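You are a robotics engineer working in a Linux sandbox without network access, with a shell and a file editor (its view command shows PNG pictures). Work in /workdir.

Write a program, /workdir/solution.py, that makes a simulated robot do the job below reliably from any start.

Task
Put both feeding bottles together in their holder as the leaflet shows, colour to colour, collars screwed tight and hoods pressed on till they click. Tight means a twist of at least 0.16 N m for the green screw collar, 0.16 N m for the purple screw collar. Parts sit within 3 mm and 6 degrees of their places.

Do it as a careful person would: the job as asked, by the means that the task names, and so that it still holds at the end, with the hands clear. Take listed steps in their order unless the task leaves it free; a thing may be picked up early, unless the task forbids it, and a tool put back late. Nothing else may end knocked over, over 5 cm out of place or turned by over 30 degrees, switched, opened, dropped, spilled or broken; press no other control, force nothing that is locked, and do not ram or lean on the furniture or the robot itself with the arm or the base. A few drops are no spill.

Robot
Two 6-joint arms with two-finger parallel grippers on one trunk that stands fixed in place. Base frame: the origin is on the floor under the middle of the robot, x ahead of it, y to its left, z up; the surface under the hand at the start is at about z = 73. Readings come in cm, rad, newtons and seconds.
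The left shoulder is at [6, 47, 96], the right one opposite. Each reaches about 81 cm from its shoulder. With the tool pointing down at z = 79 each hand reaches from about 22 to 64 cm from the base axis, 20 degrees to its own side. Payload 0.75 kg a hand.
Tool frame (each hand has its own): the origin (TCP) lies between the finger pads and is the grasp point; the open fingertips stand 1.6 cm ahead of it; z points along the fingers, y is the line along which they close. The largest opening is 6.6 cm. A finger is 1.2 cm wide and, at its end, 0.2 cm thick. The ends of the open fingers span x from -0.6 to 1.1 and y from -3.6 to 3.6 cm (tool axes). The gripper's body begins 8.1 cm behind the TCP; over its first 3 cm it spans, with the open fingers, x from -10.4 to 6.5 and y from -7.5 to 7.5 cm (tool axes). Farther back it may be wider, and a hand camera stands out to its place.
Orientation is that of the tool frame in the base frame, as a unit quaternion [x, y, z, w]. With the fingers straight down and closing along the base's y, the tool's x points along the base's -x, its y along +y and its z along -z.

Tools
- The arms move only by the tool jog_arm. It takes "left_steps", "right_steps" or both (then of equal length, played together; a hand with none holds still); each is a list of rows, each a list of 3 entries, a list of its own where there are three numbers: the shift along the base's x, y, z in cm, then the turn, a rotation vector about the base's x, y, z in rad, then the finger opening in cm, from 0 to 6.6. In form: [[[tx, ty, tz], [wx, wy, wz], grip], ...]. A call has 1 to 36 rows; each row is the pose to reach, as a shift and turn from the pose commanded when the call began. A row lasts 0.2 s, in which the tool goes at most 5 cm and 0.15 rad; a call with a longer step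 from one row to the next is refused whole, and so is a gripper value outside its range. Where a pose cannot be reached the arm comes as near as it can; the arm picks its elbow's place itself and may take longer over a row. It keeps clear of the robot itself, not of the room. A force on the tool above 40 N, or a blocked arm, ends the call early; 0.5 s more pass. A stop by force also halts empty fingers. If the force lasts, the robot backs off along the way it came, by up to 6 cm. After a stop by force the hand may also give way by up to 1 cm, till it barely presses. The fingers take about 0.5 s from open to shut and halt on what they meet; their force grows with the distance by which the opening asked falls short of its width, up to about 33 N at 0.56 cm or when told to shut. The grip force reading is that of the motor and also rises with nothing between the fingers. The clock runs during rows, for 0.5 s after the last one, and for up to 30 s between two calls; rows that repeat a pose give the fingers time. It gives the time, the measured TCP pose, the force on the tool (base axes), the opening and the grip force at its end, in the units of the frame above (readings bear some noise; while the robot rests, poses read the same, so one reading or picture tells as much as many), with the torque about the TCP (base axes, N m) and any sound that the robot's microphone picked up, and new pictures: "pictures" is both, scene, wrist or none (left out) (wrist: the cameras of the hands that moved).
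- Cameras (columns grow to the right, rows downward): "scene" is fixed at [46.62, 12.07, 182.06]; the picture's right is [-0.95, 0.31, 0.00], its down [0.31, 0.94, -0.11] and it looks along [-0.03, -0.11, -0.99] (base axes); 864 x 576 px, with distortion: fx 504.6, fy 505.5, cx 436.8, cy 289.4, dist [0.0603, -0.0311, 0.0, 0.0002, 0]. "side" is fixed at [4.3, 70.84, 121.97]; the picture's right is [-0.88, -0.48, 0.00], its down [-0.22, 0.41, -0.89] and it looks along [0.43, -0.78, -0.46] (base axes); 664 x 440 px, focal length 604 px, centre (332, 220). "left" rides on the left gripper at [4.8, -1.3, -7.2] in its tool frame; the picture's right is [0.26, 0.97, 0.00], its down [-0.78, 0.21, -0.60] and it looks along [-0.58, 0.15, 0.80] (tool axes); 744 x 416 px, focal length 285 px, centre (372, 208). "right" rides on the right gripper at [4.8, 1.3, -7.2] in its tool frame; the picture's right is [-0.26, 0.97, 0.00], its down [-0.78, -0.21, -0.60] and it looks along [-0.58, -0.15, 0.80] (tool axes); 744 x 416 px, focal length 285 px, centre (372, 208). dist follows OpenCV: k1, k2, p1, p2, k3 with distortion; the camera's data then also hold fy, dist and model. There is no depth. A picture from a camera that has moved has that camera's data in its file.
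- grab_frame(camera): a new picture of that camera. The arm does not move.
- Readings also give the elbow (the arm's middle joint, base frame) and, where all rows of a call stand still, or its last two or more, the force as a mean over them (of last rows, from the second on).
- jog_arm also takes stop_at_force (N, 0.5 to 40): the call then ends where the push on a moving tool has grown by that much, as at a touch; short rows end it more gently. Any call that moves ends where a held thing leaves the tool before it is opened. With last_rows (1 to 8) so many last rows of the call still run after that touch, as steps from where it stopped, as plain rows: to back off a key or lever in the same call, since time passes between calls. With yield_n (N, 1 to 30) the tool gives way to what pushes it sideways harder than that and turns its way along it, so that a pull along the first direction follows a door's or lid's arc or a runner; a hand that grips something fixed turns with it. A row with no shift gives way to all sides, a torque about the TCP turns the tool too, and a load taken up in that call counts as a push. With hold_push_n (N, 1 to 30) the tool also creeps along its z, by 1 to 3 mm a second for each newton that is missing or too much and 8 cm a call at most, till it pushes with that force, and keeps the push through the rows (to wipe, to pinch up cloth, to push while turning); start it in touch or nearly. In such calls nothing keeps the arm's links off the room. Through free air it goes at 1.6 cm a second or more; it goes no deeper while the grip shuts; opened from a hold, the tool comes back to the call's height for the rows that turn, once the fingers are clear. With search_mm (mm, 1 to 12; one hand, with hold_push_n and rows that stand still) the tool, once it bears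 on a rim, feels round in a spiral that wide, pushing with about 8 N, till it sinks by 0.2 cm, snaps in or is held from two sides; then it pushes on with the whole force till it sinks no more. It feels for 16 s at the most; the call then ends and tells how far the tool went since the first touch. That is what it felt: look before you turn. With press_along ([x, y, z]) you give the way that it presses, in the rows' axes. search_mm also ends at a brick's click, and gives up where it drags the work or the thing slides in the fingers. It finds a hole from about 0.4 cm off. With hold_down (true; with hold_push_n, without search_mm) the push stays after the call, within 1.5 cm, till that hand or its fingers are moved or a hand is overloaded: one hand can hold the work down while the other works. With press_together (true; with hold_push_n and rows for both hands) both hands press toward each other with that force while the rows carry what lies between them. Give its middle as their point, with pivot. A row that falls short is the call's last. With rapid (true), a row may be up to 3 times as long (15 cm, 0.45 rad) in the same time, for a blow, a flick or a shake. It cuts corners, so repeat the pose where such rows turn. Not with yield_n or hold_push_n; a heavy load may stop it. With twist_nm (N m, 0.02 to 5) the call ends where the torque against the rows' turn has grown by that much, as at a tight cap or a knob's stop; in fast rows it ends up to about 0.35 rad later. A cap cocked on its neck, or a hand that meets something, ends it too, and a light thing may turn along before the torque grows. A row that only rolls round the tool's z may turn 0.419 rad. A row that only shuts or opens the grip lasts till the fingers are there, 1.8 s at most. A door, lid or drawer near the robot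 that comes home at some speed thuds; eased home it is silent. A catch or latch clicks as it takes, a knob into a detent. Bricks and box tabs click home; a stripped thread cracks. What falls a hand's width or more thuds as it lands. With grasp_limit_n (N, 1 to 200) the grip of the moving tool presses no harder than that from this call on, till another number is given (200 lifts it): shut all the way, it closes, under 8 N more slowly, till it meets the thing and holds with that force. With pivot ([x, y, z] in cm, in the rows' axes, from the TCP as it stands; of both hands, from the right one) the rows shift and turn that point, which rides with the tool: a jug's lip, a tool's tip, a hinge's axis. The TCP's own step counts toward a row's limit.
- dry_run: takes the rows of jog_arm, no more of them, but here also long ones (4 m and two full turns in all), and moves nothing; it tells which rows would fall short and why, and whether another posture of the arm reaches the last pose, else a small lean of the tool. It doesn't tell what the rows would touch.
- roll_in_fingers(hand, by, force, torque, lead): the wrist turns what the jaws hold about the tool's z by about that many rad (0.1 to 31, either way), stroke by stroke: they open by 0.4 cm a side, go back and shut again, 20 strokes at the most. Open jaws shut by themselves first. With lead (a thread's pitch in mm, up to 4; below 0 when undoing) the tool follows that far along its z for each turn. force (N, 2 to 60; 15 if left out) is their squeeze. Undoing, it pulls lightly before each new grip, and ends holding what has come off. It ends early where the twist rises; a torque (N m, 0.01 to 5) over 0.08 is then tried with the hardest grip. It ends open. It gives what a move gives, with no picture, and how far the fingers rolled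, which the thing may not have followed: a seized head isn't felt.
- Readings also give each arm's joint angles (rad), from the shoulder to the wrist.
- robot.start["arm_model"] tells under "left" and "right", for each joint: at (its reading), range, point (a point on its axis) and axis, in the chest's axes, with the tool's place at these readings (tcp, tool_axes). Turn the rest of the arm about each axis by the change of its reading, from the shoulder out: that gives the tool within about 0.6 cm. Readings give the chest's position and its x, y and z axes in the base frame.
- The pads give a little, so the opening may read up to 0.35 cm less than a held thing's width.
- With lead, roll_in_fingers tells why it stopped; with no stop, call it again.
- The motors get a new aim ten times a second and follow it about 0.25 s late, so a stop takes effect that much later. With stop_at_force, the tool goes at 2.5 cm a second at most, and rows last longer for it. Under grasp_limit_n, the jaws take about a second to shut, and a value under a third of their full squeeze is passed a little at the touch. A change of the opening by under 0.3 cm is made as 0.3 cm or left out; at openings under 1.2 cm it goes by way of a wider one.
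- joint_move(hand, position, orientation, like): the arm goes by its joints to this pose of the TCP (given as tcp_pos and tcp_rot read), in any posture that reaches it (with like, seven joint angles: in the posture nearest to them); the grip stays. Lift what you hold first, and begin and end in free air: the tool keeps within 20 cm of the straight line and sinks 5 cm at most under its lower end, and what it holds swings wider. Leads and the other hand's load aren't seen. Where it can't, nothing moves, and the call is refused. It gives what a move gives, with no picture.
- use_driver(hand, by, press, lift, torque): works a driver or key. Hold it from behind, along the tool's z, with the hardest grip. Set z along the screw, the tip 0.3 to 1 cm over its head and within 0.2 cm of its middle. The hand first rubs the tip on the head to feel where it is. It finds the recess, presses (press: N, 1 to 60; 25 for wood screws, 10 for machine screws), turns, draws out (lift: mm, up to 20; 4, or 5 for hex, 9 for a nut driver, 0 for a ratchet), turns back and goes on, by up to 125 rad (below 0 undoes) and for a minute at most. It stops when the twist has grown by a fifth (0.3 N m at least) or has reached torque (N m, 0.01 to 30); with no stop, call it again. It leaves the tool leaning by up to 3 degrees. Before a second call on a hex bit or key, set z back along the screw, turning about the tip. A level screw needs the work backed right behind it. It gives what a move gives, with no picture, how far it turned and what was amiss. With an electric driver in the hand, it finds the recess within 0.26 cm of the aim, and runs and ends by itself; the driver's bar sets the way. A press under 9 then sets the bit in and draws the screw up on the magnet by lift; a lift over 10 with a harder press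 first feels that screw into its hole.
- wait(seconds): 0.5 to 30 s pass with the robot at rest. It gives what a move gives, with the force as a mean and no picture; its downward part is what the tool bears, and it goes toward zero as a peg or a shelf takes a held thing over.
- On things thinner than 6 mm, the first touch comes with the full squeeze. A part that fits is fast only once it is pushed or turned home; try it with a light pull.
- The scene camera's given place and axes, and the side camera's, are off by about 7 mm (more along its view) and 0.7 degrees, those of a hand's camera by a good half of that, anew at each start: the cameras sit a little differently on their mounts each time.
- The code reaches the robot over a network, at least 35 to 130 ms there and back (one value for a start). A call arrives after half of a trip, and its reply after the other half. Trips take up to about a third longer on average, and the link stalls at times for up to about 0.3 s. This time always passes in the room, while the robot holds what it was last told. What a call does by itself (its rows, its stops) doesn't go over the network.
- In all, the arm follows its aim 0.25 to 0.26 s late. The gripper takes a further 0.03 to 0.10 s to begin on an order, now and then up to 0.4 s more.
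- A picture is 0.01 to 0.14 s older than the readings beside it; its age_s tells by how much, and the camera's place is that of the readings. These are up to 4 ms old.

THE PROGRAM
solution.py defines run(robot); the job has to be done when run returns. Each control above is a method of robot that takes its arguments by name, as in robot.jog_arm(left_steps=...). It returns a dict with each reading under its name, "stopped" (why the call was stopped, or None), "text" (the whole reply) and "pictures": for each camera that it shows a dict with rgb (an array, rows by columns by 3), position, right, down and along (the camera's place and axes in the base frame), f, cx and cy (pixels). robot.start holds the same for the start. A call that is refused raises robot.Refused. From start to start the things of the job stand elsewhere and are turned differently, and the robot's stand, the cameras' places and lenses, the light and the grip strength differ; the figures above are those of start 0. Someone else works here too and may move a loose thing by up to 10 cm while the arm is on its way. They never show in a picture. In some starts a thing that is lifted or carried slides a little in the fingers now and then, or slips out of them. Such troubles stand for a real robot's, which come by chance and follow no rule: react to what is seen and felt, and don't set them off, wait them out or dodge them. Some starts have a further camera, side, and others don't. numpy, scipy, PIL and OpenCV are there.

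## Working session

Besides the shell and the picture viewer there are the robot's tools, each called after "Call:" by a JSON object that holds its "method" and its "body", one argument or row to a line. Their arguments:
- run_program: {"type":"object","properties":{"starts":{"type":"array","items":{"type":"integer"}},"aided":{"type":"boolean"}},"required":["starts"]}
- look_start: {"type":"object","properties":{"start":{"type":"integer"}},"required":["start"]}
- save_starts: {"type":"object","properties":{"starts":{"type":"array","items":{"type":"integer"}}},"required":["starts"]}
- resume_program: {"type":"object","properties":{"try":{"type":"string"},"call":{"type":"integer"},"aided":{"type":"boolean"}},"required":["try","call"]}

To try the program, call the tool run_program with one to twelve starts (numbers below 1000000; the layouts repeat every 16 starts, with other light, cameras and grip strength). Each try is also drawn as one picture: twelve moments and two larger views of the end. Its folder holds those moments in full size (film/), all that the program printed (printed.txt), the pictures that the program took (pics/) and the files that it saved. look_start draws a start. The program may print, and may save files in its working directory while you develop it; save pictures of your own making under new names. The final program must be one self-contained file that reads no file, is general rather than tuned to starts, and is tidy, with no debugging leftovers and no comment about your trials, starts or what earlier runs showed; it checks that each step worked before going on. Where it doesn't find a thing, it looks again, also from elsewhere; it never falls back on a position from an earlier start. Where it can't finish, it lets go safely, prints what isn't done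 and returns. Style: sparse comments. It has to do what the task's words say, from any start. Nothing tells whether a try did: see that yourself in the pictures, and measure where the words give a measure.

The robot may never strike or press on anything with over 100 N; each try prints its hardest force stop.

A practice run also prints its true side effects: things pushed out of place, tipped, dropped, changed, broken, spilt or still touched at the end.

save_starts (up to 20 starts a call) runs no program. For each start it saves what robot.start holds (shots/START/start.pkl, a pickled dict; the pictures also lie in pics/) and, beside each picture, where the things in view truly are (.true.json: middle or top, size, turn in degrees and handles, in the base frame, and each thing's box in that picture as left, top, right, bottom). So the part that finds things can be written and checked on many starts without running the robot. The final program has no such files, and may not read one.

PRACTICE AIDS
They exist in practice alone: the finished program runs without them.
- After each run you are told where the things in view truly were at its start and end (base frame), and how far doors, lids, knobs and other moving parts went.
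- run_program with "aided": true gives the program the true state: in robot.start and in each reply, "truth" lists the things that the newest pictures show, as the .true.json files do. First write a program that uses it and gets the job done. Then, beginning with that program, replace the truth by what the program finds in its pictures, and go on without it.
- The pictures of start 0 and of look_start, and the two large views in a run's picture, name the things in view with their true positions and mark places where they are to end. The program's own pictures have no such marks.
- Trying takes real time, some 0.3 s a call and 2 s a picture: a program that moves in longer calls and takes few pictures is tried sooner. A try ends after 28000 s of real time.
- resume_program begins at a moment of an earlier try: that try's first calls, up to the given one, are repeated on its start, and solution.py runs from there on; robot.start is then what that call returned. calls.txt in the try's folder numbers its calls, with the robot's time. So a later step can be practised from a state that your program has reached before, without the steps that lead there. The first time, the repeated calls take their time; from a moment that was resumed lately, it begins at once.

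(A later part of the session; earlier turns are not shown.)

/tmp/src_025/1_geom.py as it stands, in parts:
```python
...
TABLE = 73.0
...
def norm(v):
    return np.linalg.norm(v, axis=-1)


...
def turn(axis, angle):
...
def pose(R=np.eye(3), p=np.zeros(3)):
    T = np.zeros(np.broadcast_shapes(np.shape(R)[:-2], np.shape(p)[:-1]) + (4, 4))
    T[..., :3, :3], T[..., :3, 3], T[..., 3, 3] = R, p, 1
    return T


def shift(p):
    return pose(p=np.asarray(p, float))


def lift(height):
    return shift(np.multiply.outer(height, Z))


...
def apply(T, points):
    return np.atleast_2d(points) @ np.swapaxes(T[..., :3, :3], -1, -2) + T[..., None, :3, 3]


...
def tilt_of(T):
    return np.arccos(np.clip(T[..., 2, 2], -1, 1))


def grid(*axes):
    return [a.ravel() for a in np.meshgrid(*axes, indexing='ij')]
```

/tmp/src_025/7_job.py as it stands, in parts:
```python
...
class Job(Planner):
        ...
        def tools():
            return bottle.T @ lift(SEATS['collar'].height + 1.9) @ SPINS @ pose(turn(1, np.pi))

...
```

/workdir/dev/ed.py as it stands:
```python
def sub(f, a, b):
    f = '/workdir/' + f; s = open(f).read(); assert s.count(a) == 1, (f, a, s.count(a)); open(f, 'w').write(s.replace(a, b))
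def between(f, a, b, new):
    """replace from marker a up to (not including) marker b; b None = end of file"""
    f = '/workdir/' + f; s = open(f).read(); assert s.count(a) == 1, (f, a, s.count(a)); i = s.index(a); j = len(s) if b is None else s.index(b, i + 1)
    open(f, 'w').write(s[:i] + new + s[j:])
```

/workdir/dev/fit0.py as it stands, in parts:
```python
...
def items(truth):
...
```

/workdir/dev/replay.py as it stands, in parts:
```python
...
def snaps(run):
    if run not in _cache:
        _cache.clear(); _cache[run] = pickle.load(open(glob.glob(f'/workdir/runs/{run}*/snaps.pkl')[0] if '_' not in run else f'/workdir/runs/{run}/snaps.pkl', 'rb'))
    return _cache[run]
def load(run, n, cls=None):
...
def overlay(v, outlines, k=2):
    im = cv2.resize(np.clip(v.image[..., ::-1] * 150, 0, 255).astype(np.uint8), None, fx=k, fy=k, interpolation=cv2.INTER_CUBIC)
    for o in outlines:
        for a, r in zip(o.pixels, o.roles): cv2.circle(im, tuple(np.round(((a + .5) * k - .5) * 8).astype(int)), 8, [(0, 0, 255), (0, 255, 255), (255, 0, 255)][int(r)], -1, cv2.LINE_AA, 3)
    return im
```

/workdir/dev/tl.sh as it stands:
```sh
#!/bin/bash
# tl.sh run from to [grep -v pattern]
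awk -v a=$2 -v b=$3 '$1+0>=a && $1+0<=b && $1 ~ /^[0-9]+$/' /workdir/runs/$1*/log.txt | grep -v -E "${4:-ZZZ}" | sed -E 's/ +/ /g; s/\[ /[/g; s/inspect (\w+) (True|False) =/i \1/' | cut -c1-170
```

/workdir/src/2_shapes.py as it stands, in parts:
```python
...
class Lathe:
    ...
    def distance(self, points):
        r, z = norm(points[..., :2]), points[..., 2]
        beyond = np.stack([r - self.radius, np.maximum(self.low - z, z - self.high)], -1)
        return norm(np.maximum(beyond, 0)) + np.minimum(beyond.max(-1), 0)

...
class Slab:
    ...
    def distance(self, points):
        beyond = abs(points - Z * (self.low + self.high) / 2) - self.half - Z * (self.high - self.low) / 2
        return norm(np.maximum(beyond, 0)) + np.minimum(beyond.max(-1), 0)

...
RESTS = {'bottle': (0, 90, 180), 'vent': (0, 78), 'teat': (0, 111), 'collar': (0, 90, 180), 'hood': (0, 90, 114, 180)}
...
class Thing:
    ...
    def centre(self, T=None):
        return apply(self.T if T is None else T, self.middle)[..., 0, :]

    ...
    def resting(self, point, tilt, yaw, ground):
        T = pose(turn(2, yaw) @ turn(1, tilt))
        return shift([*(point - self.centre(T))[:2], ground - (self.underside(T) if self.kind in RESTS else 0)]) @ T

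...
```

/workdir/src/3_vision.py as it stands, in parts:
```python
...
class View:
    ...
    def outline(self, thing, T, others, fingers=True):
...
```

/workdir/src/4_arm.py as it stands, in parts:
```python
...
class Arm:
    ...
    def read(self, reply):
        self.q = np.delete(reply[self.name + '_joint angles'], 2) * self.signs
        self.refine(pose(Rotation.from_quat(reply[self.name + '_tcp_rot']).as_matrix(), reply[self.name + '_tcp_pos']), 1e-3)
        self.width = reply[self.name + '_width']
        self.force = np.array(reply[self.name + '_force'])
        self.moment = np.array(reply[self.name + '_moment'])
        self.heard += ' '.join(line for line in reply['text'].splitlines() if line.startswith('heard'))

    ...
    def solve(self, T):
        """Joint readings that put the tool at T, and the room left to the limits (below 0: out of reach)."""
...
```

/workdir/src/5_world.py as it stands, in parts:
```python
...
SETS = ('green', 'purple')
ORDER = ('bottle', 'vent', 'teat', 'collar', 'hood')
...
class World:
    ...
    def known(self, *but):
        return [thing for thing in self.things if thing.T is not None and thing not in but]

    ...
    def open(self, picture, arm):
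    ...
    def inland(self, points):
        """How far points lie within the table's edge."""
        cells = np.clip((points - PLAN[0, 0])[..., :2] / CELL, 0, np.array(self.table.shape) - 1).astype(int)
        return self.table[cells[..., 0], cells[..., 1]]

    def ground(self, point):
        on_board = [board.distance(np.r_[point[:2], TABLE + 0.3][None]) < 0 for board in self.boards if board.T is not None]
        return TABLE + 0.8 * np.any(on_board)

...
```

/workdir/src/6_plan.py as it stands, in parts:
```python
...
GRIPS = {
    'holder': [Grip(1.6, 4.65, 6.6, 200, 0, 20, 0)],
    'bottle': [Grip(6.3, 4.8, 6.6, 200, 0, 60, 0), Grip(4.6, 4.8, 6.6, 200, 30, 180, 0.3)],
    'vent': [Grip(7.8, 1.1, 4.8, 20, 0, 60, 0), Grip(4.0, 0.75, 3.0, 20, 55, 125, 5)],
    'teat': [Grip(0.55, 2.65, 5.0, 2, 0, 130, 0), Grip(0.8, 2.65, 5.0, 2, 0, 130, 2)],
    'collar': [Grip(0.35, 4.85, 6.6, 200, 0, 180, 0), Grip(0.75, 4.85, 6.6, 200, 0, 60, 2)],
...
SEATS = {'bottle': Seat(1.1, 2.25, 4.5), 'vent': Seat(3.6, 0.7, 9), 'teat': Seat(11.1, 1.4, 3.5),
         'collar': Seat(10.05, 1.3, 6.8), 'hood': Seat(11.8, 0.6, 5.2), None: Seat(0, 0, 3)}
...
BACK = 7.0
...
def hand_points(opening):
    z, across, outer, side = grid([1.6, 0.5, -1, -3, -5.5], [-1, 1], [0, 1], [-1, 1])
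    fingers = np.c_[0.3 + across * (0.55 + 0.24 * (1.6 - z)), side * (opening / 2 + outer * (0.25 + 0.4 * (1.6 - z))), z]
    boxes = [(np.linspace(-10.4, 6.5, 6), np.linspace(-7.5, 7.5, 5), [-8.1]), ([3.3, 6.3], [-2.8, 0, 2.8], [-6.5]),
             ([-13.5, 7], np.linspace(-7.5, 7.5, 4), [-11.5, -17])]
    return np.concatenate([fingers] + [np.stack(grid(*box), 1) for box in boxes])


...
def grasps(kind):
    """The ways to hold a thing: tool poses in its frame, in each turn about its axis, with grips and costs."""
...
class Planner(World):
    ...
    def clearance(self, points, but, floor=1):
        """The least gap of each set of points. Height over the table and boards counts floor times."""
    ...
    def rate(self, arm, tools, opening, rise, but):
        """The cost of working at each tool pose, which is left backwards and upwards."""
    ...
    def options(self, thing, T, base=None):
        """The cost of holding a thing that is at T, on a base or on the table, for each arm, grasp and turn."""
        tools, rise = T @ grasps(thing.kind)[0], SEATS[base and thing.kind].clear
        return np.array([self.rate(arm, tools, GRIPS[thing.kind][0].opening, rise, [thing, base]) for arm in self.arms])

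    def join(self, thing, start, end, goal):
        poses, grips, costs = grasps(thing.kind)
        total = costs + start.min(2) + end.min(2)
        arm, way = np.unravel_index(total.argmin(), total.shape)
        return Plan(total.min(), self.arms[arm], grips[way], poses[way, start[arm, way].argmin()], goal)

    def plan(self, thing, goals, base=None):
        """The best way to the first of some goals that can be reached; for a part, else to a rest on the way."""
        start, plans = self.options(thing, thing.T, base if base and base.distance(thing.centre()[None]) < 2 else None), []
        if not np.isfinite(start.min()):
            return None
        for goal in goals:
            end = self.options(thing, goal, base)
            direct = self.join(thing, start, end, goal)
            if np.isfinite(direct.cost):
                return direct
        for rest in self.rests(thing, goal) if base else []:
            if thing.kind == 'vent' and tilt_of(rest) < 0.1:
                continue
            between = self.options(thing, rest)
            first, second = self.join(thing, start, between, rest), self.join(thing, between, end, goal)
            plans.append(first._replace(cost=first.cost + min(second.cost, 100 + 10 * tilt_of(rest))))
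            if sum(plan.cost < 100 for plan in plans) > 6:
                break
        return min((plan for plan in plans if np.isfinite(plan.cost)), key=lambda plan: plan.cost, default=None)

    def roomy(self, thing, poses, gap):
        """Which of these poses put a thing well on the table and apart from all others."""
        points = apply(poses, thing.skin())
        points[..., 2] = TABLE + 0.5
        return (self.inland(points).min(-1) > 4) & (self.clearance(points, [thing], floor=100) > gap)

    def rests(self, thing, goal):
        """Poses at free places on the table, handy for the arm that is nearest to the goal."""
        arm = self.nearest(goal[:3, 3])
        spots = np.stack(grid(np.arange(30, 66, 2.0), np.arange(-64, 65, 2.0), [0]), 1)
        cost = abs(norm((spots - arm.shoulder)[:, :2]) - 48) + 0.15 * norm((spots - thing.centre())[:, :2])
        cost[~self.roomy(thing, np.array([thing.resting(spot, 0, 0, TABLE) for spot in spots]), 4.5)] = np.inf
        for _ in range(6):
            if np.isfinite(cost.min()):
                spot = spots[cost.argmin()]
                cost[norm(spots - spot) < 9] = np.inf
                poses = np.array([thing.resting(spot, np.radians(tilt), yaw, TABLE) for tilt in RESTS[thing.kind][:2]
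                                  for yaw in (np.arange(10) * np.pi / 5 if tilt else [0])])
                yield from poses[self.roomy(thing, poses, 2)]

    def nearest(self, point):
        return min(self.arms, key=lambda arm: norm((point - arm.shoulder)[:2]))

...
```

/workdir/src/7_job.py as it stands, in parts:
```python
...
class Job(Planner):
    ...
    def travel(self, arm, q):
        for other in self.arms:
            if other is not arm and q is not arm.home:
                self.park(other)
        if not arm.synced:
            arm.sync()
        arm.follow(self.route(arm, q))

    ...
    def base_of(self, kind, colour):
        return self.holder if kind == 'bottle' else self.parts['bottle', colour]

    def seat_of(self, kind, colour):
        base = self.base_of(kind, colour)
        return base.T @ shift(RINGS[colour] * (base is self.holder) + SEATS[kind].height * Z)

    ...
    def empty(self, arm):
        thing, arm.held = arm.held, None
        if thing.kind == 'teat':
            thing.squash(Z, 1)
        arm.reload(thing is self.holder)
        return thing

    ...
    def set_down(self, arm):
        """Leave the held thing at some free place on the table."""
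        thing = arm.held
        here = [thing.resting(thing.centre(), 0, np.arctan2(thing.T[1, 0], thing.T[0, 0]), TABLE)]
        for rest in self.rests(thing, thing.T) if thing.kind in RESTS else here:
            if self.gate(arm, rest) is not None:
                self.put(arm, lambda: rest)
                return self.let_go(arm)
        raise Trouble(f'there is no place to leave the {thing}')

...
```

Call:
{"method": "run_program", "body": {
  "starts": [8,25,27,28],
  "aided": true
}}

```text
start 8: the program ran to its end; ended at 654 s after 237 calls; force stops 0; side effects: none; picture: runs/031_start8/film.png
truly, at the start (base frame, cm): twin bottle holder middle [56.3, -10.1, 74.8], turned -148.0 degrees; green banded bottle middle [57.4, 33.3, 79.2], turned 12.0 degrees; blue vent tube middle [61.3, 23.3, 78.2], turned 43.0 degrees; amber teat middle [40.5, 18.4, 75.6], turned 97.0 degrees; purple banded bottle middle [71.7, -34.8, 78.4], turned 14.0 degrees; blue vent tube middle [58.2, -30.2, 78.2], turned -109.0 degrees; amber teat middle [53.2, -28.4, 75.8], turned -109.0 degrees; green screw collar middle [50.3, 19.8, 75.1], turned 69.0 degrees; green teat hood middle [48.2, 36.1, 75.7], turned -149.0 degrees; purple screw collar middle [39.8, -31.7, 75.1], turned 23.0 degrees; purple teat hood middle [46.1, -39.2, 75.9], turned -109.0 degrees; green bottle board middle [52.1, 24.8, 74.9], turned -91.0 degrees; purple bottle board middle [50.6, -33.9, 74.9], turned -109.0 degrees
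truly, at the end (base frame, cm): twin bottle holder middle [47.3, -10.1, 74.8], turned -57.0 degrees; green banded bottle middle [64.2, 28.5, 76.0], turned 93.0 degrees; blue vent tube middle [61.3, 23.3, 78.2], turned 43.0 degrees; amber teat middle [40.5, 18.4, 75.6], turned 97.0 degrees; purple banded bottle middle [71.7, -34.8, 78.4], turned 14.0 degrees; blue vent tube middle [58.2, -30.2, 78.2], turned -109.0 degrees; amber teat middle [53.2, -28.4, 75.8], turned -109.0 degrees; green screw collar middle [50.3, 19.8, 75.1], turned 69.0 degrees; green teat hood middle [48.2, 36.1, 75.7], turned -149.0 degrees; purple screw collar middle [39.8, -31.7, 75.1], turned 23.0 degrees; purple teat hood middle [46.1, -39.2, 75.9], turned -109.0 degrees; purple bottle board middle [50.6, -33.9, 74.9], turned -109.0 degrees
Stopped because there is no way to take the green bottle. Not done: bottle of the green bottle, bottle of the purple bottle, vent of the green bottle, vent of the purple bottle, teat of the green bottle, teat of the purple bottle, collar of the green bottle, collar of the purple bottle, hood of the green bottle, hood of the purple bottle

start 25: the program ran to its end; ended at 1428 s after 716 calls; force stops 0; side effects: fb purple teat on the floor; picture: runs/031_start25/film.png
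truly, at the start (base frame, cm): twin bottle holder middle [36.2, -1.9, 74.8], turned 17.0 degrees; green banded bottle middle [37.1, 50.8, 78.4], turned 84.0 degrees; blue vent tube middle [45.0, 34.0, 78.2], turned 11.0 degrees; amber teat middle [34.1, 31.9, 75.8], turned -120.0 degrees; purple banded bottle middle [61.9, -17.2, 78.4], turned 123.0 degrees; blue vent tube middle [42.8, -35.7, 77.4], turned -165.0 degrees; amber teat middle [29.1, -13.4, 75.0], turned 137.0 degrees; green screw collar middle [30.2, 39.1, 74.9], turned -53.0 degrees; green teat hood middle [47.2, 50.6, 75.1], turned 43.0 degrees; purple screw collar middle [59.0, -29.2, 74.3], turned 5.0 degrees; purple teat hood middle [29.3, -31.5, 75.1], turned -67.0 degrees; green bottle board middle [40.0, 33.0, 74.9], turned -120.0 degrees; purple bottle board middle [44.5, -21.0, 74.9], turned -90.0 degrees; feeding bottle leaflet middle [72.7, 15.4, 86.3], turned -106.0 degrees
truly, at the end (base frame, cm): twin bottle holder middle [37.7, 1.2, 74.8], turned -63.0 degrees; green banded bottle middle [35.5, 5.5, 79.5], turned -67.0 degrees; blue vent tube middle [35.5, 5.5, 82.1], turned -104.0 degrees; amber teat middle [35.5, 5.5, 87.2], turned 144.0 degrees; purple banded bottle middle [39.8, -3.1, 79.5], turned 164.0 degrees; blue vent tube middle [39.9, -3.1, 82.1], turned -137.0 degrees; amber teat middle [59.6, -2.8, 4.7], turned 23.0 degrees; green screw collar middle [30.2, 39.1, 74.9], turned -53.0 degrees; green teat hood middle [47.2, 50.6, 75.1], turned 43.0 degrees; purple screw collar middle [59.0, -29.2, 74.3], turned 5.0 degrees; purple teat hood middle [29.3, -31.5, 75.1], turned -67.0 degrees; green bottle board middle [40.0, 33.0, 74.9], turned -120.0 degrees
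Stopped because there is no way to take the amber teat. Not done: teat of the purple bottle, collar of the green bottle, collar of the purple bottle, hood of the green bottle, hood of the purple bottle

start 27: the program ran to its end; ended at 769 s after 374 calls; force stops 0; side effects: none; picture: runs/031_start27/film.png
truly, at the start (base frame, cm): twin bottle holder middle [40.8, -0.6, 74.8], turned 15.0 degrees; green banded bottle middle [43.7, 22.3, 79.2], turned 26.0 degrees; blue vent tube middle [38.6, 35.3, 78.2], turned -59.0 degrees; amber teat middle [36.0, 20.3, 75.4], turned 18.0 degrees; purple banded bottle middle [62.5, -41.4, 78.4], turned -130.0 degrees; blue vent tube middle [44.9, -23.0, 78.2], turned 61.0 degrees; amber teat middle [34.6, -21.8, 75.0], turned -27.0 degrees; green screw collar middle [46.3, 41.4, 74.3], turned 135.0 degrees; green teat hood middle [52.4, 30.8, 75.9], turned -169.0 degrees; purple screw collar middle [66.1, -26.7, 74.3], turned -135.0 degrees; purple teat hood middle [51.0, -32.9, 75.9], turned 60.0 degrees; green bottle board middle [48.5, 27.0, 74.9], turned -90.0 degrees; purple bottle board middle [49.5, -31.0, 74.9], turned -90.0 degrees
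truly, at the end (base frame, cm): twin bottle holder middle [41.0, -0.4, 74.8], turned -65.0 degrees; green banded bottle middle [39.0, 4.0, 79.5], turned -10.0 degrees; blue vent tube middle [39.1, 4.0, 82.1], turned -168.0 degrees; amber teat middle [36.0, 20.3, 75.4], turned 18.0 degrees; purple banded bottle middle [43.0, -4.8, 79.5], turned -76.0 degrees; blue vent tube middle [39.7, -20.4, 74.3], turned 115.0 degrees; amber teat middle [34.3, -21.7, 75.0], turned -25.0 degrees; green screw collar middle [46.3, 41.4, 74.3], turned 135.0 degrees; green teat hood middle [52.4, 30.8, 75.9], turned -169.0 degrees; purple screw collar middle [66.1, -26.7, 74.3], turned -135.0 degrees; purple teat hood middle [50.9, -32.9, 75.9], turned 59.0 degrees; purple bottle board middle [49.4, -31.0, 74.9], turned -90.0 degrees; green bottle board middle [48.5, 27.0, 74.9], turned -90.0 degrees
Stopped because there is no way to take the blue vent. Not done: vent of the purple bottle, teat of the green bottle, teat of the purple bottle, collar of the green bottle, collar of the purple bottle, hood of the green bottle, hood of the purple bottle

start 28: the program ran to its end; ended at 1246 s after 641 calls; force stops 0; side effects: fb green teat on the floor; picture: runs/031_start28/film.png
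truly, at the start (base frame, cm): twin bottle holder middle [41.8, -1.7, 74.8], turned 9.0 degrees; green banded bottle middle [37.6, 22.2, 79.2], turned -117.0 degrees; blue vent tube middle [29.6, 25.9, 77.4], turned 124.0 degrees; amber teat middle [52.5, 16.0, 75.8], turned 110.0 degrees; purple banded bottle middle [61.4, -45.3, 78.4], turned 52.0 degrees; blue vent tube middle [50.5, -30.0, 78.2], turned -90.0 degrees; amber teat middle [32.8, -21.8, 75.0], turned 178.0 degrees; green screw collar middle [50.5, 37.0, 74.3], turned -168.0 degrees; green teat hood middle [30.0, 17.0, 75.1], turned 90.0 degrees; purple screw collar middle [32.5, -34.2, 74.8], turned -34.0 degrees; purple teat hood middle [45.2, -44.9, 75.9], turned 16.0 degrees; purple bottle board middle [44.5, -36.0, 74.9], turned -90.0 degrees; green bottle board middle [43.5, 22.0, 74.9], turned -90.0 degrees; feeding bottle leaflet middle [72.9, -2.6, 86.3], turned -88.0 degrees
truly, at the end (base frame, cm): twin bottle holder middle [38.9, -3.1, 74.8], turned -31.0 degrees; green banded bottle middle [34.7, -0.6, 79.5], turned -144.0 degrees; blue vent tube middle [34.8, -0.6, 82.1], turned 125.0 degrees; amber teat middle [35.0, 23.3, 1.2], turned 55.0 degrees; purple banded bottle middle [42.9, -5.5, 79.5], turned 111.0 degrees; blue vent tube middle [43.0, -5.5, 82.1], turned -61.0 degrees; amber teat middle [32.8, -21.8, 75.0], turned 178.0 degrees; green screw collar middle [50.5, 37.0, 74.3], turned -168.0 degrees; green teat hood middle [30.0, 17.0, 75.1], turned 90.0 degrees; purple screw collar middle [32.5, -34.2, 74.8], turned -34.0 degrees; purple teat hood middle [45.2, -44.9, 75.9], turned 16.0 degrees; purple bottle board middle [44.5, -36.0, 74.9], turned -90.0 degrees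; feeding bottle leaflet middle [72.9, -2.6, 86.3], turned -88.0 degrees; green bottle board middle [43.5, 22.0, 74.9], turned -90.0 degrees
up')
                                 ^^^^^^^^^^^^^^^^^^^^^^^^^^^^^
RuntimeError: gave up
```

```bash
cd /workdir; python3 dev/sum.py 031 9 | cut -c1-700; for s in 8 27; do n=$(grep INJECT runs/031_start$s/log.txt | tail -1 | awk '{print $1}'); dev/tl.sh 031_start$s $n $((n+14)) "travel|pic" | cut -c1-150; done
```

```text
== 031_start8 screwed [None, None] snaps 0 domes 0 Stopped because there is no way to take the green bottle. Not done: bottle of the green bottle, bottle of the purple bottle, vent of the green bottle, vent of the purple bottle, teat of the green bott
  86 INJECT drop gbot [55.82 31.46 95.65] | 87 HEARD heard: thud | 110 !there is no way to take green bottle | 237 END cpu 193.49337407399997 robot time 653.9 
== 031_start25 screwed [None, None] snaps 0 domes 0 Stopped because there is no way to take the amber teat. Not done: teat of the purple bottle, collar of the green bottle, collar of the purple bottle, hood of the green bottle, hood of the purple bottl
  62 > find gbot | 91 INJECT drop gbot [40.86 17.48 91.6 ] | 92 HEARD heard: thud | 133 !green bottle cannot be brought to its place as it is held | 137 > set_down L | 273 INJECT drop bven [44.96 29.35 93.09] | 274 HEARD heard: thud | 417 STOPPED stopped in row 5 (right hand): held thing left tool [0.02, -0.03, 0 | 417 HEARD heard: thud, thud, thud ...
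== 031_start27 screwed [None, None] snaps 0 domes 0 Stopped because there is no way to take the blue vent. Not done: vent of the purple bottle, teat of the green bottle, teat of the purple bottle, collar of the green bottle, collar of the purple bottle
  151 INJECT drop bven [40.03 24.22 91.91] | 152 HEARD heard: thud | 167 !blue vent was not where hand went | 223 INJECT drop bven [ 44.23 -19.15 93.63] | 224 HEARD heard: thud | 230 > find bven | 247 !there is no way to take blue vent | 374 END cpu 108.214673076 robot time 768.9 
== 031_start28 screwed [None, None] snaps 0 domes 0 up')
                                 ^^^^^^^^^^^^^^^^^^^^^^^^^^^^^
RuntimeError: gave up
  72 STOPPED stopped in row 6 (left hand): held thing left tool [0.05, 0.02, -0. | 72 !left arm stopped: stopped in row 6 (left hand): held thing left tool | 227 ADOPT atea 1.6cm 173deg | 236 INJECT drop atea [31.26 -5.19 96.32] | 237 HEARD heard: thud | 244 > find atea | 364 !there is no way to take amber teat | 371 > find atea | 641 !there is no way to take amber teat 
 86 INJECT drop gbot [55.82 31.46 95.65]
 87 HEARD heard: thud
 88 jaws L 0 = w0.0 at [55.84 31.5 95.66] F[-0.7 1.4 -0.4] M[-0.02 -0.02 0.01] q5 -1.05 lag 7
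 88 TROUBLE injected drop
 88 TROUBLE injected drop
 88 > recover 
 89 jaws L 0 200 = w0.0 at [55.84 31.5 95.67] F[-1. 0.7 -0.7] M[-0.03 -0.02 -0.01] q5 -1.05 lag 6
 89 > place bottle green
 89 > arrived gbot green
 92 i whol True 0.66/0.81 tw[-0.47 0.06 1.03] at [47.12 -9.89 73.01] tilt 0.0 true [47.3, -10.1, 74.8] 0 err [-1.77 2.1 -0.44]
 92 i gbot False 0.14/0.83 tw[-13.39 -3.64 1.38] at [44.54 -5.85 74.1 ] tilt 0.0 true [64.2, 28.5, 76.0] 101 err [-196.62 -343.49 35.02]
 92 < arrived gbot green = False 
 96 i gbot True 0.74/0.85 tw[-1.26 -2.01 6.15] at [58.99 29.98 76.9 ] tilt 100.7 true [64.2, 28.5, 76.0] 101 err [-0.57 1.91 -1.02]
 96 plan gbot whol = 
 98 i gbot True 0.78/0.96 tw[-0.45 -0.04 1.43] at [58.98 29.98 76.95] tilt 100.8 true [64.2, 28.5, 76.0] 101 err [-0.71 2.03 -0.62]
 98 plan gbot whol = 
100 i gbot True 0.76/0.96 tw[-0.13 0.16 0.98] at [58.97 29.98 76.97] tilt 100.8 true [64.2, 28.5, 76.0] 101 err [-0.78 2.04 -0.39]
100 plan gbot whol = 
223 INJECT drop bven [44.23 -19.15 93.63]
224 HEARD heard: thud
225 jaws R 0 = w0.0 at [44.33 -19.1 93.64] F[0.8 0.4 1. ] M[0.01 0.07 0.01] q5 0.12 lag 3
225 TROUBLE injected drop
225 TROUBLE injected drop
225 > recover 
226 jaws R 0 20 = w0.0 at [44.32 -19.11 93.63] F[0.9 1.8 0.1] M[0.02 0.08 -0.04] q5 0.12 lag 3
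226 > place vent purple
226 > arrived bven purple
228 i pbot True 0.44/0.52 tw[-0.16 -0.12 0.77] at [42.66 -4.71 74.11] tilt 0.0 true [43.0, -4.8, 79.5] 0 err [-3.42 0.93 0.13]
228 i bven False 0.00/0.94 tw[0. 0. 0.] at [42.66 -4.71 77.71] tilt 0.0 true [39.1, 4.0, 82.1] 0 err [35.57 -87.09 0.13]
228 < arrived bven purple = False 
230 inspect atea = False 0.31/1.00 tw[1.6 -7.77 -23.02] at [34.3 -21.75 72.89] tilt 3.2 true [34.3, -21.7, 75.0] 0 err [0.4 -1.5 -1.12]
230 > find bven
231 inspect pbot = True 0.33/0.69 tw[0.9 -0.83 -4.68] at [42.67 -4.7 74.11] tilt 0.0 true [43.0, -4.8, 79.5] 0 err [-3.29 0.96 0.13]
233 i bven True 0.52/0.84 tw[-0.54 -0.77 -1.84] at [43.4 -18.54 73.11] tilt 76.3 true [39.7, -20.4, 74.3] 78 err [-2.04 1.16 -1.5 ]
233 plan bven pbot = 
235 i bven True 0.54/0.98 tw[-0.34 -0.55 1.45] at [43.36 -18.52 73.2 ] tilt 76.7 true [39.7, -20.4, 74.3] 78 err [-2.37 1.1 -0.88]
235 plan bven pbot = 
237 i bven True 0.55/0.99 tw[-0.24 -0.03 0.69] at [43.37 -18.55 73.22] tilt 76.7 true [39.7, -20.4, 74.3] 78 err [-2.4 0.95 -0.74]
237 plan bven pbot = 
```

```bash
cd /workdir; dev/tl.sh 031_start28 68 78 "pic" | cut -c1-150; echo; dev/tl.sh 031_start25 408 424 "pic" | cut -c1-170; grep -l "left the tool" runs/*/log.txt runs/*/calls.txt 2>/dev/null
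```

```text
 68 move L = miss [-0.83 0.01 0.81 0.03 0.21 -0.01] F1
 68 settle L 0.13 = miss [-0.83 0.01 0.81 0.03 0.21 -0.01] F1
 69 jaws L 0 200 = w4.96 at [38.31 21.84 81.86] F[0.8 -1. 8. ] M[-0.08 0.24 -0.02] q5 0.12 lag 3
 70 move L = miss [0.18 -0.51 1.41 -0.18 -0.1 -0.09] F-3
 71 i gbot True 0.42/0.96 tw[0.86 -0.46 -0.96] at [38.3 21.95 76.9 ] tilt 0.4 true [37.7, 22.1, 82.4] 0 err [5.59 -1.49 -1.02]
 71 > put L whol
 71 > hover L whol
 72 STOPPED stopped in row 6 (left hand): the held thing left the tool; the commanded pose is now the measured one [0.05, 0.02, -0.01] [0.03, 0.0, -0.
 72 TROUBLE the left arm stopped: stopped in row 6 (left hand): the held thing left the tool; the commanded pose is now the measured one
 72 TROUBLE the left arm stopped: stopped in row 6 (left hand): the held thing left the tool; the commanded pose is now the measured one
 72 TROUBLE the left arm stopped: stopped in row 6 (left hand): the held thing left the tool; the commanded pose is now the measured one
 72 > recover 
 73 jaws L 0 200 = w0.0 at [38.86 9.32 87.8 ] F[1.1 -1.5 0. ] M[0.04 -0.01 0.02] q5 0.03 lag -2
 73 > place bottle green
 73 > arrived gbot green
 74 travel L = [24.82 46.94 104.29] q[0.01 -0.67 2.21 -0. 1.5 0. ] miss [10.57 -20.91 6.84 -0.21 -3.24 4.76]
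 75 travel R = [34.25 -4.68 98.48] q[1. 0.59 0.95 -0.02 1.65 -0.11] miss [-0.51 36.81 -3.04 1.79 -3.93 -4.91]
 76 i whol True 0.73/0.80 tw[-0.02 -0.43 0.38] at [39.39 -3.27 72.99] tilt 0.0 true [38.9, -3.0, 74.8] 0 err [4.88 -2.71 -0.56]
 76 i gbot False 0.13/0.85 tw[-9.1 -5.24 0.86] at [35.27 -0.76 74.09] tilt 0.0 true [39.0, 15.9, 79.2] 0 err [-37.35 -166.61 2.9 ]
 76 < arrived gbot green = False 
 77 travel R = [24.59 -47.04 104.79] q[-0. -0.68 2.2 0. 1.5 -0.01] miss [-4.08 -29.28 -2.76 3.42 2.35 -6.52]
 78 plan gbot whol = plan(0.9 L tip6.3 lean5 goal[35.27 -0.77 74.09] tilt0) 

408 settle R = miss [-0.01 1.59 0.25 -0.03 0.44 -0.32] F-2
409 move R = miss [-0.01 -0.03 0.62 -0.05 0.36 -0.15] F1
410 i atea True 0.52/1.00 tw[0.28 0.07 1.12] at [29.37 -13.42 72.97] tilt 0.1 true [29.1, -13.4, 75.0] 0 err [2.74 -0.15 -0.3 ]
410 settle R 0.10 = miss [-0.04 -0.62 0.33 -0.14 0.38 -0.09] F1
411 move R = miss [-0.01 0.12 -0.09 0.12 0.09 -0.02] F2
411 settle R 0.13 = miss [-0.01 0.12 -0.09 0.12 0.09 -0.02] F2
412 jaws R 0 2 = w2.72 at [29.81 -13.59 75.07] F[0.9 -0.1 2.7] M[0.01 -0.01 -0.02] q5 0.81 lag 2
413 move R = miss [-1.18 0.21 0.7 -0.27 0.09 0.1 ] F-2
414 i atea True 0.56/0.97 tw[-0.76 -0.54 0.94] at [29.18 -13.47 76.1 ] tilt 0.1 true [28.9, -13.5, 78.1] 0 err [2.76 0.34 0.02]
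414 > put R pbot
414 > hover R pbot
415 travel R = [31.09 -9.62 92.87] q[0.84 0.29 1.67 0.38 1.09 1.78] miss [2.75 -7.03 3.92 -1.44 5.45 -2.22]
416 i pbot True 0.54/0.63 tw[0.11 0.14 -0.1 ] at [40.08 -3.09 74.08] tilt 0.1 true [39.8, -3.1, 79.5] 0 err [2.82 0.23 -0.17]
416 i atea True 0.51/0.96 tw[-0.05 0.01 0.12] at [30.85 -9.24 90.84] tilt 0.2 true [30.6, -9.2, 92.8] 0 err [2.58 -0.34 0.44]
417 STOPPED stopped in row 5 (right hand): the held thing left the tool; the commanded pose is now the measured one [0.02, -0.03, 0.01] [0.06, 0.01, -0.02]
417 HEARD heard: thud, thud, thud
417 TROUBLE the right arm stopped: stopped in row 5 (right hand): the held thing left the tool; the commanded pose is now the measured one
417 TROUBLE the right arm stopped: stopped in row 5 (right hand): the held thing left the tool; the commanded pose is now the measured one
417 TROUBLE the right arm stopped: stopped in row 5 (right hand): the held thing left the tool; the commanded pose is now the measured one
417 > recover 
418 jaws R 0 2 = w0.03 at [40.35 -3.67 90.34] F[-1.1 -0.2 0.7] M[0.02 -0.03 0.01] q5 2.08 lag 6
419 jaws R 6.60 = w6.6 at [40.39 -3.6 90.36] F[0.7 1.5 0.5] M[0.01 0.02 -0.01] q5 2.08 lag 7
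420 move R = miss [-0.28 0.39 -2.12 -0.2 0.29 -0.02] F-2
420 > place teat purple
420 > arrived atea purple
421 travel R = [38.01 -7.75 107.68] q[0.89 0.56 0.69 0. 1.85 -0.04] miss [0.06 11.19 -17.92 0.49 7.69 2.16]
422 i pbot True 0.57/0.51 tw[0.13 0.23 -0.52] at [40.08 -3.09 74.08] tilt 0.1 true [39.8, -3.1, 79.5] 0 err [2.86 0.24 -0.17]
422 i atea False 0.00/1.00 tw[0. 0. 0.] at [40.09 -3.07 85.18] tilt 0.1 true [35.5, 5.5, 87.2] 0 err [45.9 -85.64 -0.17]
422 < arrived atea purple = False 
423 travel R = [24.44 -47.19 104.38] q[-0.01 -0.68 2.22 -0. 1.49 -0.01] miss [-5.14 -34.13 15.15 -1.83 -6.79 -5.04]
424 plan atea pbot = plan(1.2 L tip0.55 lean15 goal[40.1 -3.06 85.18] tilt0) 
runs/020_start0/log.txt
runs/020_start15/log.txt
runs/020_start9/log.txt
runs/025_start0/log.txt
runs/025_start15/log.txt
runs/025_start9/log.txt
runs/029_start3/log.txt
runs/031_start25/log.txt
runs/031_start28/log.txt
```

```bash
cd /workdir; cat > dev/t_why.py <<'E'
"""why has a thing no grasp?  t_why.py run n kind colour"""
exec(open('/workdir/dev/replay.py').read())
from collections import Counter
run, n, kind, colour = sys.argv[1:5]
w, v = load(run, next(s for s in snaps(run) if s['n'] >= int(n))); t = w.parts[kind, colour]
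print('axis', t.T[:3, 2], 'foot', t.T[:3, 3], [(str(o), o.centre()) for o in w.known(t) if norm((o.centre() - t.centre())[:2]) < 16])
poses, grips, costs = grasps(kind); tools = t.T @ poses
for arm in w.arms:
    stations = np.array([tools @ shift(-BACK * Z), tools @ shift(-BACK / 2 * Z), tools, lift(3) @ tools])
    q, room = arm.solve(stations); room = room.min(0); down = tools[..., 2, 2] < 0
    fine = (room > 0.02) & down; print(arm.name, 'reachable', fine.sum())
    if not fine.any(): continue
    pts = apply(stations[:, fine], hand_points(GRIPS[kind][0].opening)); gaps = {}
    gaps['table'] = w.clearance(pts, w.things, 8).min(0)
    for o in w.known(t):
        g = w.clearance(pts, [x for x in w.things if x is not o], 8).min(0); gaps[str(o) + str(o.slot.start)] = np.where(g < gaps['table'], g, 9)
    G = np.array(list(gaps.values())); names = list(gaps); idx = np.argwhere(fine)
    for k in np.argsort(-G.min(0))[:6]:
        i, j = idx[k]; print(f'  tip {grips[i].tip} lean {np.degrees(tilt_of(poses[i, j] @ pose(turn(1, np.pi)))):.0f} world tilt {180 - np.degrees(tilt_of(tools[i, j])):.0f} room {room[i, j]:.2f}', {names[m]: round(G[m, k], 2) for m in range(len(names)) if G[m, k] < 1})
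print('start', w.options(t, t.T).min((1, 2)))
cv2.imwrite('/tmp/a.png' if len(sys.argv) < 6 else sys.argv[5], overlay(v, [v.outline(o, o.T, []) for o in w.known()], 1))
E
python3 dev/t_why.py 031_start8 100 bottle green /tmp/b.png; python3 dev/t_why.py 031_start27 235 vent purple /tmp/c.png; python3 -c "
import cv2,numpy as np; cv2.imwrite('/tmp/a.png',np.hstack([cv2.imread('/tmp/b.png'),cv2.imread('/tmp/c.png')]))"
```

```text
axis [ 0.95 -0.24 -0.19] foot [58.98 29.98 76.95] [('bamboo board', array([51.99, 24.95, 73.35])), ('blue vent', array([61.17, 23.5 , 80.83]))]
left reachable 42
  tip 4.6 lean 115 world tilt 31 room 0.12 {'blue vent90': np.float64(0.39)}
  tip 4.6 lean 125 world tilt 36 room 0.23 {'blue vent90': np.float64(0.21)}
  tip 4.6 lean 125 world tilt 36 room 0.15 {'blue vent90': np.float64(0.21)}
  tip 4.6 lean 135 world tilt 42 room 0.11 {'bamboo board66': np.float64(0.98), 'blue vent90': np.float64(0.03)}
  tip 4.6 lean 135 world tilt 42 room 0.10 {'bamboo board66': np.float64(0.98), 'blue vent90': np.float64(0.03), 'green hood120': np.float64(0.03)}
  tip 4.6 lean 125 world tilt 27 room 0.26 {'blue vent90': np.float64(-0.43)}
right reachable 0
start [5.95  inf]Traceback (most recent call last):
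  File "/workdir/dev/t_why.py", line 6, in <module>
    print('axis', t.T[:3, 2], 'foot', t.T[:3, 3], [(str(o), o.centre()) for o in w.known(t) if norm((o.centre() - t.centre())[:2]) < 16])
                  ~~~^^^^^^^
TypeError: 'NoneType' object is not subscriptable
[ WARN:0@0.014] global loadsave.cpp:275 findDecoder imread_('/tmp/c.png'): can't open/read file: check file path/integrity
Traceback (most recent call last):
  File "<string>", line 2, in <module>
    import cv2,numpy as np; cv2.imwrite('/tmp/a.png',np.hstack([cv2.imread('/tmp/b.png'),cv2.imread('/tmp/c.png')]))
                                                     ~~~~~~~~~^^^^^^^^^^^^^^^^^^^^^^^^^^^^^^^^^^^^^^^^^^^^^^^^^^^^^
ValueError: all the input arrays must have same number of dimensions, but the array at index 0 has 3 dimension(s) and the array at index 1 has 1 dimension(s)
```

View /tmp/a.png

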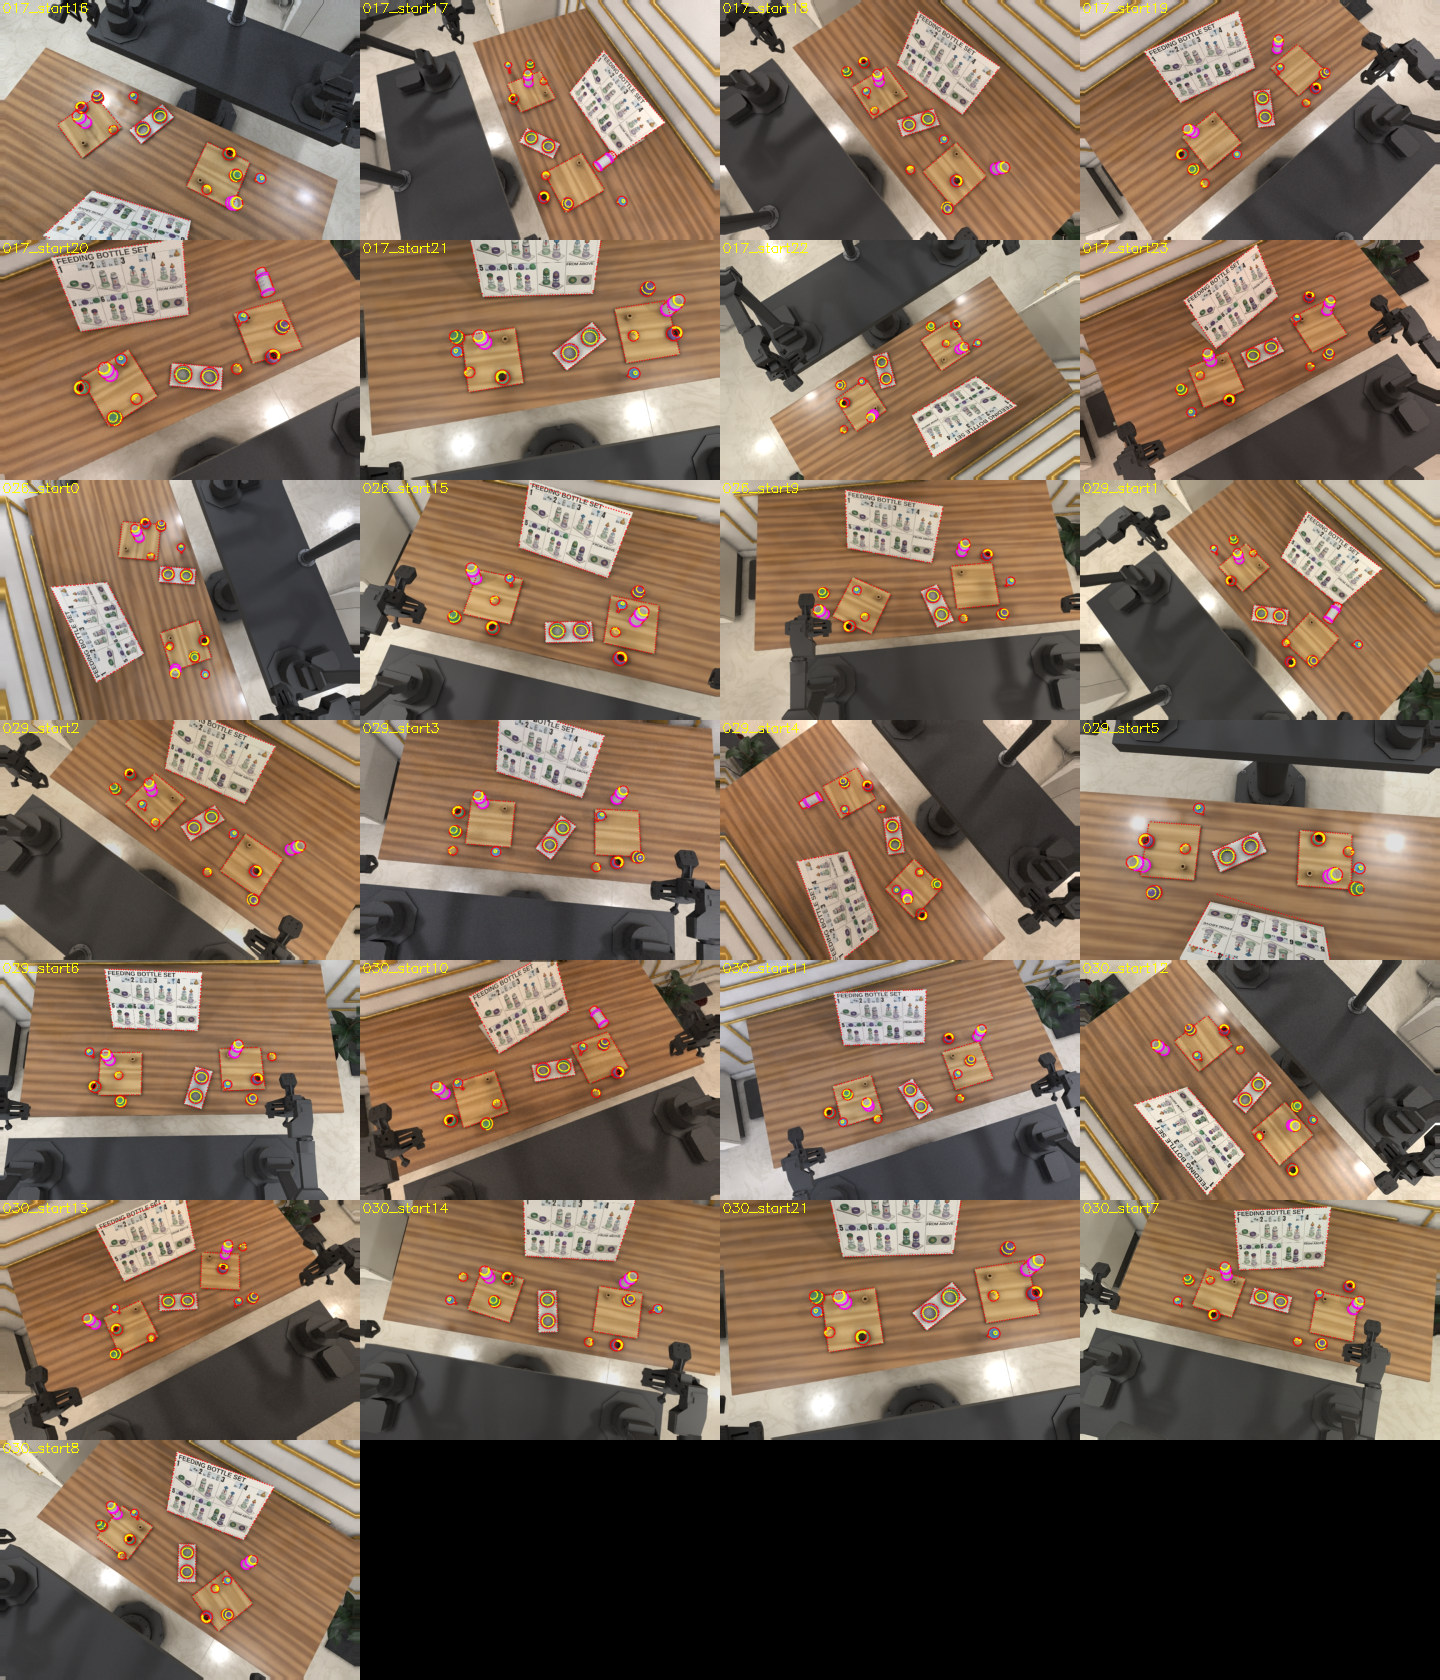

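```bash
cd /workdir
PYTHONPATH=dev python3 - <<'E'
from ed import *
between('src/6_plan.py', "    def rests(self", "    def nearest(", '''    def rests(self, thing):
        """Poses at free places on the table: first those near the thing, then those that both arms reach."""
        spots = np.stack(grid(np.arange(30, 66, 2.0), np.arange(-70, 71, 2.0), [0]), 1)
        off = abs(np.array([norm((spots - arm.shoulder)[:, :2]) for arm in self.arms]) - 47)
        cost = 0.15 * norm((spots - thing.centre())[:, :2]) + np.maximum(14 - self.inland(spots), 0)
        cost[~self.roomy(thing, np.array([thing.resting(spot, 0, 0, TABLE) for spot in spots]), 4)] = np.inf
        for stretch in 4 * [off.min(0)] + 3 * [off.max(0)]:
            spot = spots[(cost + stretch).argmin()]
            cost[norm(spots - spot) < 9] = np.inf
            poses = np.array([thing.resting(spot, np.radians(tilt), yaw, TABLE) for tilt in RESTS[thing.kind][:2]
                              for yaw in (np.arange(10) * np.pi / 5 if tilt else [0])])
            yield from poses[self.roomy(thing, poses, 2)]

''')
sub('src/6_plan.py', "self.rests(thing, goal) if base", "self.rests(thing) if base")
sub('src/7_job.py', "self.rests(thing, thing.T)", "self.rests(thing)")
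between('src/6_plan.py', "        tools, rise = T @ grasps", "    def join(", '''        poses, grips, _ = grasps(thing.kind)
        openings, rise = np.array([grip.opening for grip in grips]), SEATS[base and thing.kind].clear
        costs = np.empty((2, *poses.shape[:2]))
        for opening in set(openings):
            rows = openings == opening
            costs[:, rows] = [self.rate(arm, T @ poses[rows], opening, rise, [thing, base]) for arm in self.arms]
        return costs

''')
E
cat > dev/t_mc.py <<'E'
"""plans for parts dropped at random near their way"""
exec(open('/workdir/dev/replay.py').read())
import gc, time
from collections import defaultdict
rng = np.random.default_rng(int(sys.argv[1])); tally = defaultdict(lambda: [0, 0, 0, 0]); t0 = time.time(); fails = []
for run in sys.argv[3:]:
    gc.collect(); S = snaps(run); done = set()
    for s in S:
        if not any(a['held'] for a in s['arms']): continue
        w, v = load(run, s); arm = next(a for a in w.arms if a.held); t = arm.held
        if t.kind == 'holder' or t.slot.start in done: continue
        done.add(t.slot.start); arm.held = None
        colour = t.colour if t.colour in SETS else SETS[int(len(w.parts['bottle', 'green'].pieces) > ORDER.index(t.kind))]
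        seat, base, origin = w.seat_of(t.kind, colour), w.base_of(t.kind, colour), t.centre()
        for k in range(int(sys.argv[2])):
            while True:
                p = origin + rng.uniform() * (seat[:3, 3] - origin) + np.r_[rng.normal(0, 6, 2), 0]
                tilt = rng.choice([x for x in RESTS[t.kind] if x or t.kind != 'vent'] + [RESTS[t.kind][1]])
                T = t.resting(p, np.radians(tilt), rng.uniform(0, 6.3), w.ground(p))
                r, z = t.pieces[0].shape.samples[::3].T; a = rng.uniform(0, 6.3, len(r) * 6); r, z = np.tile(r, 6), np.tile(z, 6)
                pts = apply(T, np.c_[r * np.cos(a), r * np.sin(a), z])
                if w.inland(p) > 2 and min(o.distance(pts).min() for o in w.known(t) if o.kind != 'board') > 0 and len({w.ground(x) for x in pts[::20]}) == 1: break
            t.T = T; plan = w.plan(t, [seat], base); row = tally[t.kind, int(tilt)]
            row[3 if plan is None else 0 if plan.goal is seat else 1 if plan.cost < 100 else 2] += 1
            if plan is None:
                near = min(w.known(t, *w.boards), key=lambda o: o.distance(pts).min()); fails.append((run, s['n'], colour, T))
                extra = getattr(w, 'shove', None)
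                print(run, s['n'], t.kind, tilt, t.centre()[:2], f'reach {min(norm((t.centre() - a.shoulder)[:2]) for a in w.arms):.0f} next {near} {near.distance(pts).min():.1f} start {w.options(t, T).min():.1f}', ('shove ' + str(extra(t) is not None)) if extra else '', flush=True)
print({k: v for k, v in sorted(tally.items())}, time.time() - t0); print(np.sum(list(tally.values()), 0))
E
(timeout 560 python3 dev/t_mc.py 0 3 030_start7 030_start10 030_start11 > /tmp/m1.txt 2>&1 &  timeout 560 python3 dev/t_mc.py 1 3 030_start12 030_start13 030_start14 > /tmp/m2.txt 2>&1; wait); cut -c1-600 /tmp/m1.txt /tmp/m2.txt
```

```text
030_start7 245 teat 111 [44.73 -5.35] reach 57 next white holder 0.2 start inf 
030_start7 245 teat 111 [40.97 13.81] reach 48 next green collar 0.6 start inf 
030_start7 307 collar 90 [45.2  -2.95] reach 59 next white holder 0.4 start inf 
030_start11 228 teat 111 [43.   14.99] reach 49 next white holder 6.6 start inf 
030_start11 266 teat 111 [ 37.03 -13.55] reach 46 next white holder 3.8 start inf 
030_start11 266 teat 111 [ 37.79 -19.72] reach 42 next white holder 6.2 start inf 
{('bottle', 0): [8, 0, 0, 0], ('bottle', 90): [3, 2, 0, 0], ('bottle', 180): [0, 5, 0, 0], ('collar', 0): [3, 0, 0, 0], ('collar', 90): [5, 2, 0, 1], ('collar', 180): [0, 7, 0, 0], ('hood', 0): [6, 0, 0, 0], ('hood', 90): [4, 1, 0, 0], ('hood', 114): [3, 1, 0, 0], ('hood', 180): [0, 3, 0, 0], ('teat', 0): [6, 0, 0, 0], ('teat', 111): [3, 4, 0, 5], ('vent', 78): [15, 3, 0, 0]} 65.40404033660889
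[56 28  0  6]
030_start12 169 vent 78 [29.96  6.4 ] reach 47 next white holder 1.8 start inf 
030_start12 244 teat 111 [44.81  3.62] reach 58 next white holder 1.8 start inf 
030_start12 244 teat 111 [35.86 18.06] reach 42 next green hood 1.5 start inf 
030_start12 281 teat 111 [52.2  -5.64] reach 62 next white holder 0.8 start inf 
030_start13 245 teat 111 [36.    7.14] reach 50 next white holder 0.1 start inf 
030_start13 245 teat 0 [32.37  1.74] reach 52 next white holder 2.1 start inf 
030_start13 285 teat 111 [ 70.19 -43.32] reach 64 next purple collar 14.3 start inf 
030_start13 521 hood 90 [36.85  8.78] reach 49 next white holder 0.3 start inf 
030_start14 226 teat 111 [43.98 -2.86] reach 58 next white holder 0.8 start inf 
030_start14 226 teat 0 [43.67  0.7 ] reach 60 next white holder 0.5 start inf 
{('bottle', 0): [8, 0, 0, 0], ('bottle', 90): [3, 1, 0, 0], ('bottle', 180): [0, 5, 1, 0], ('collar', 0): [2, 0, 0, 0], ('collar', 90): [11, 1, 0, 0], ('collar', 180): [0, 4, 0, 0], ('hood', 0): [5, 0, 0, 0], ('hood', 90): [4, 0, 0, 1], ('hood', 114): [5, 0, 0, 0], ('hood', 180): [0, 3, 0, 0], ('teat', 0): [6, 0, 0, 2], ('teat', 111): [2, 2, 0, 6], ('vent', 78): [16, 1, 0, 1]} 55.0823130607605
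[62 17  1 10]
```

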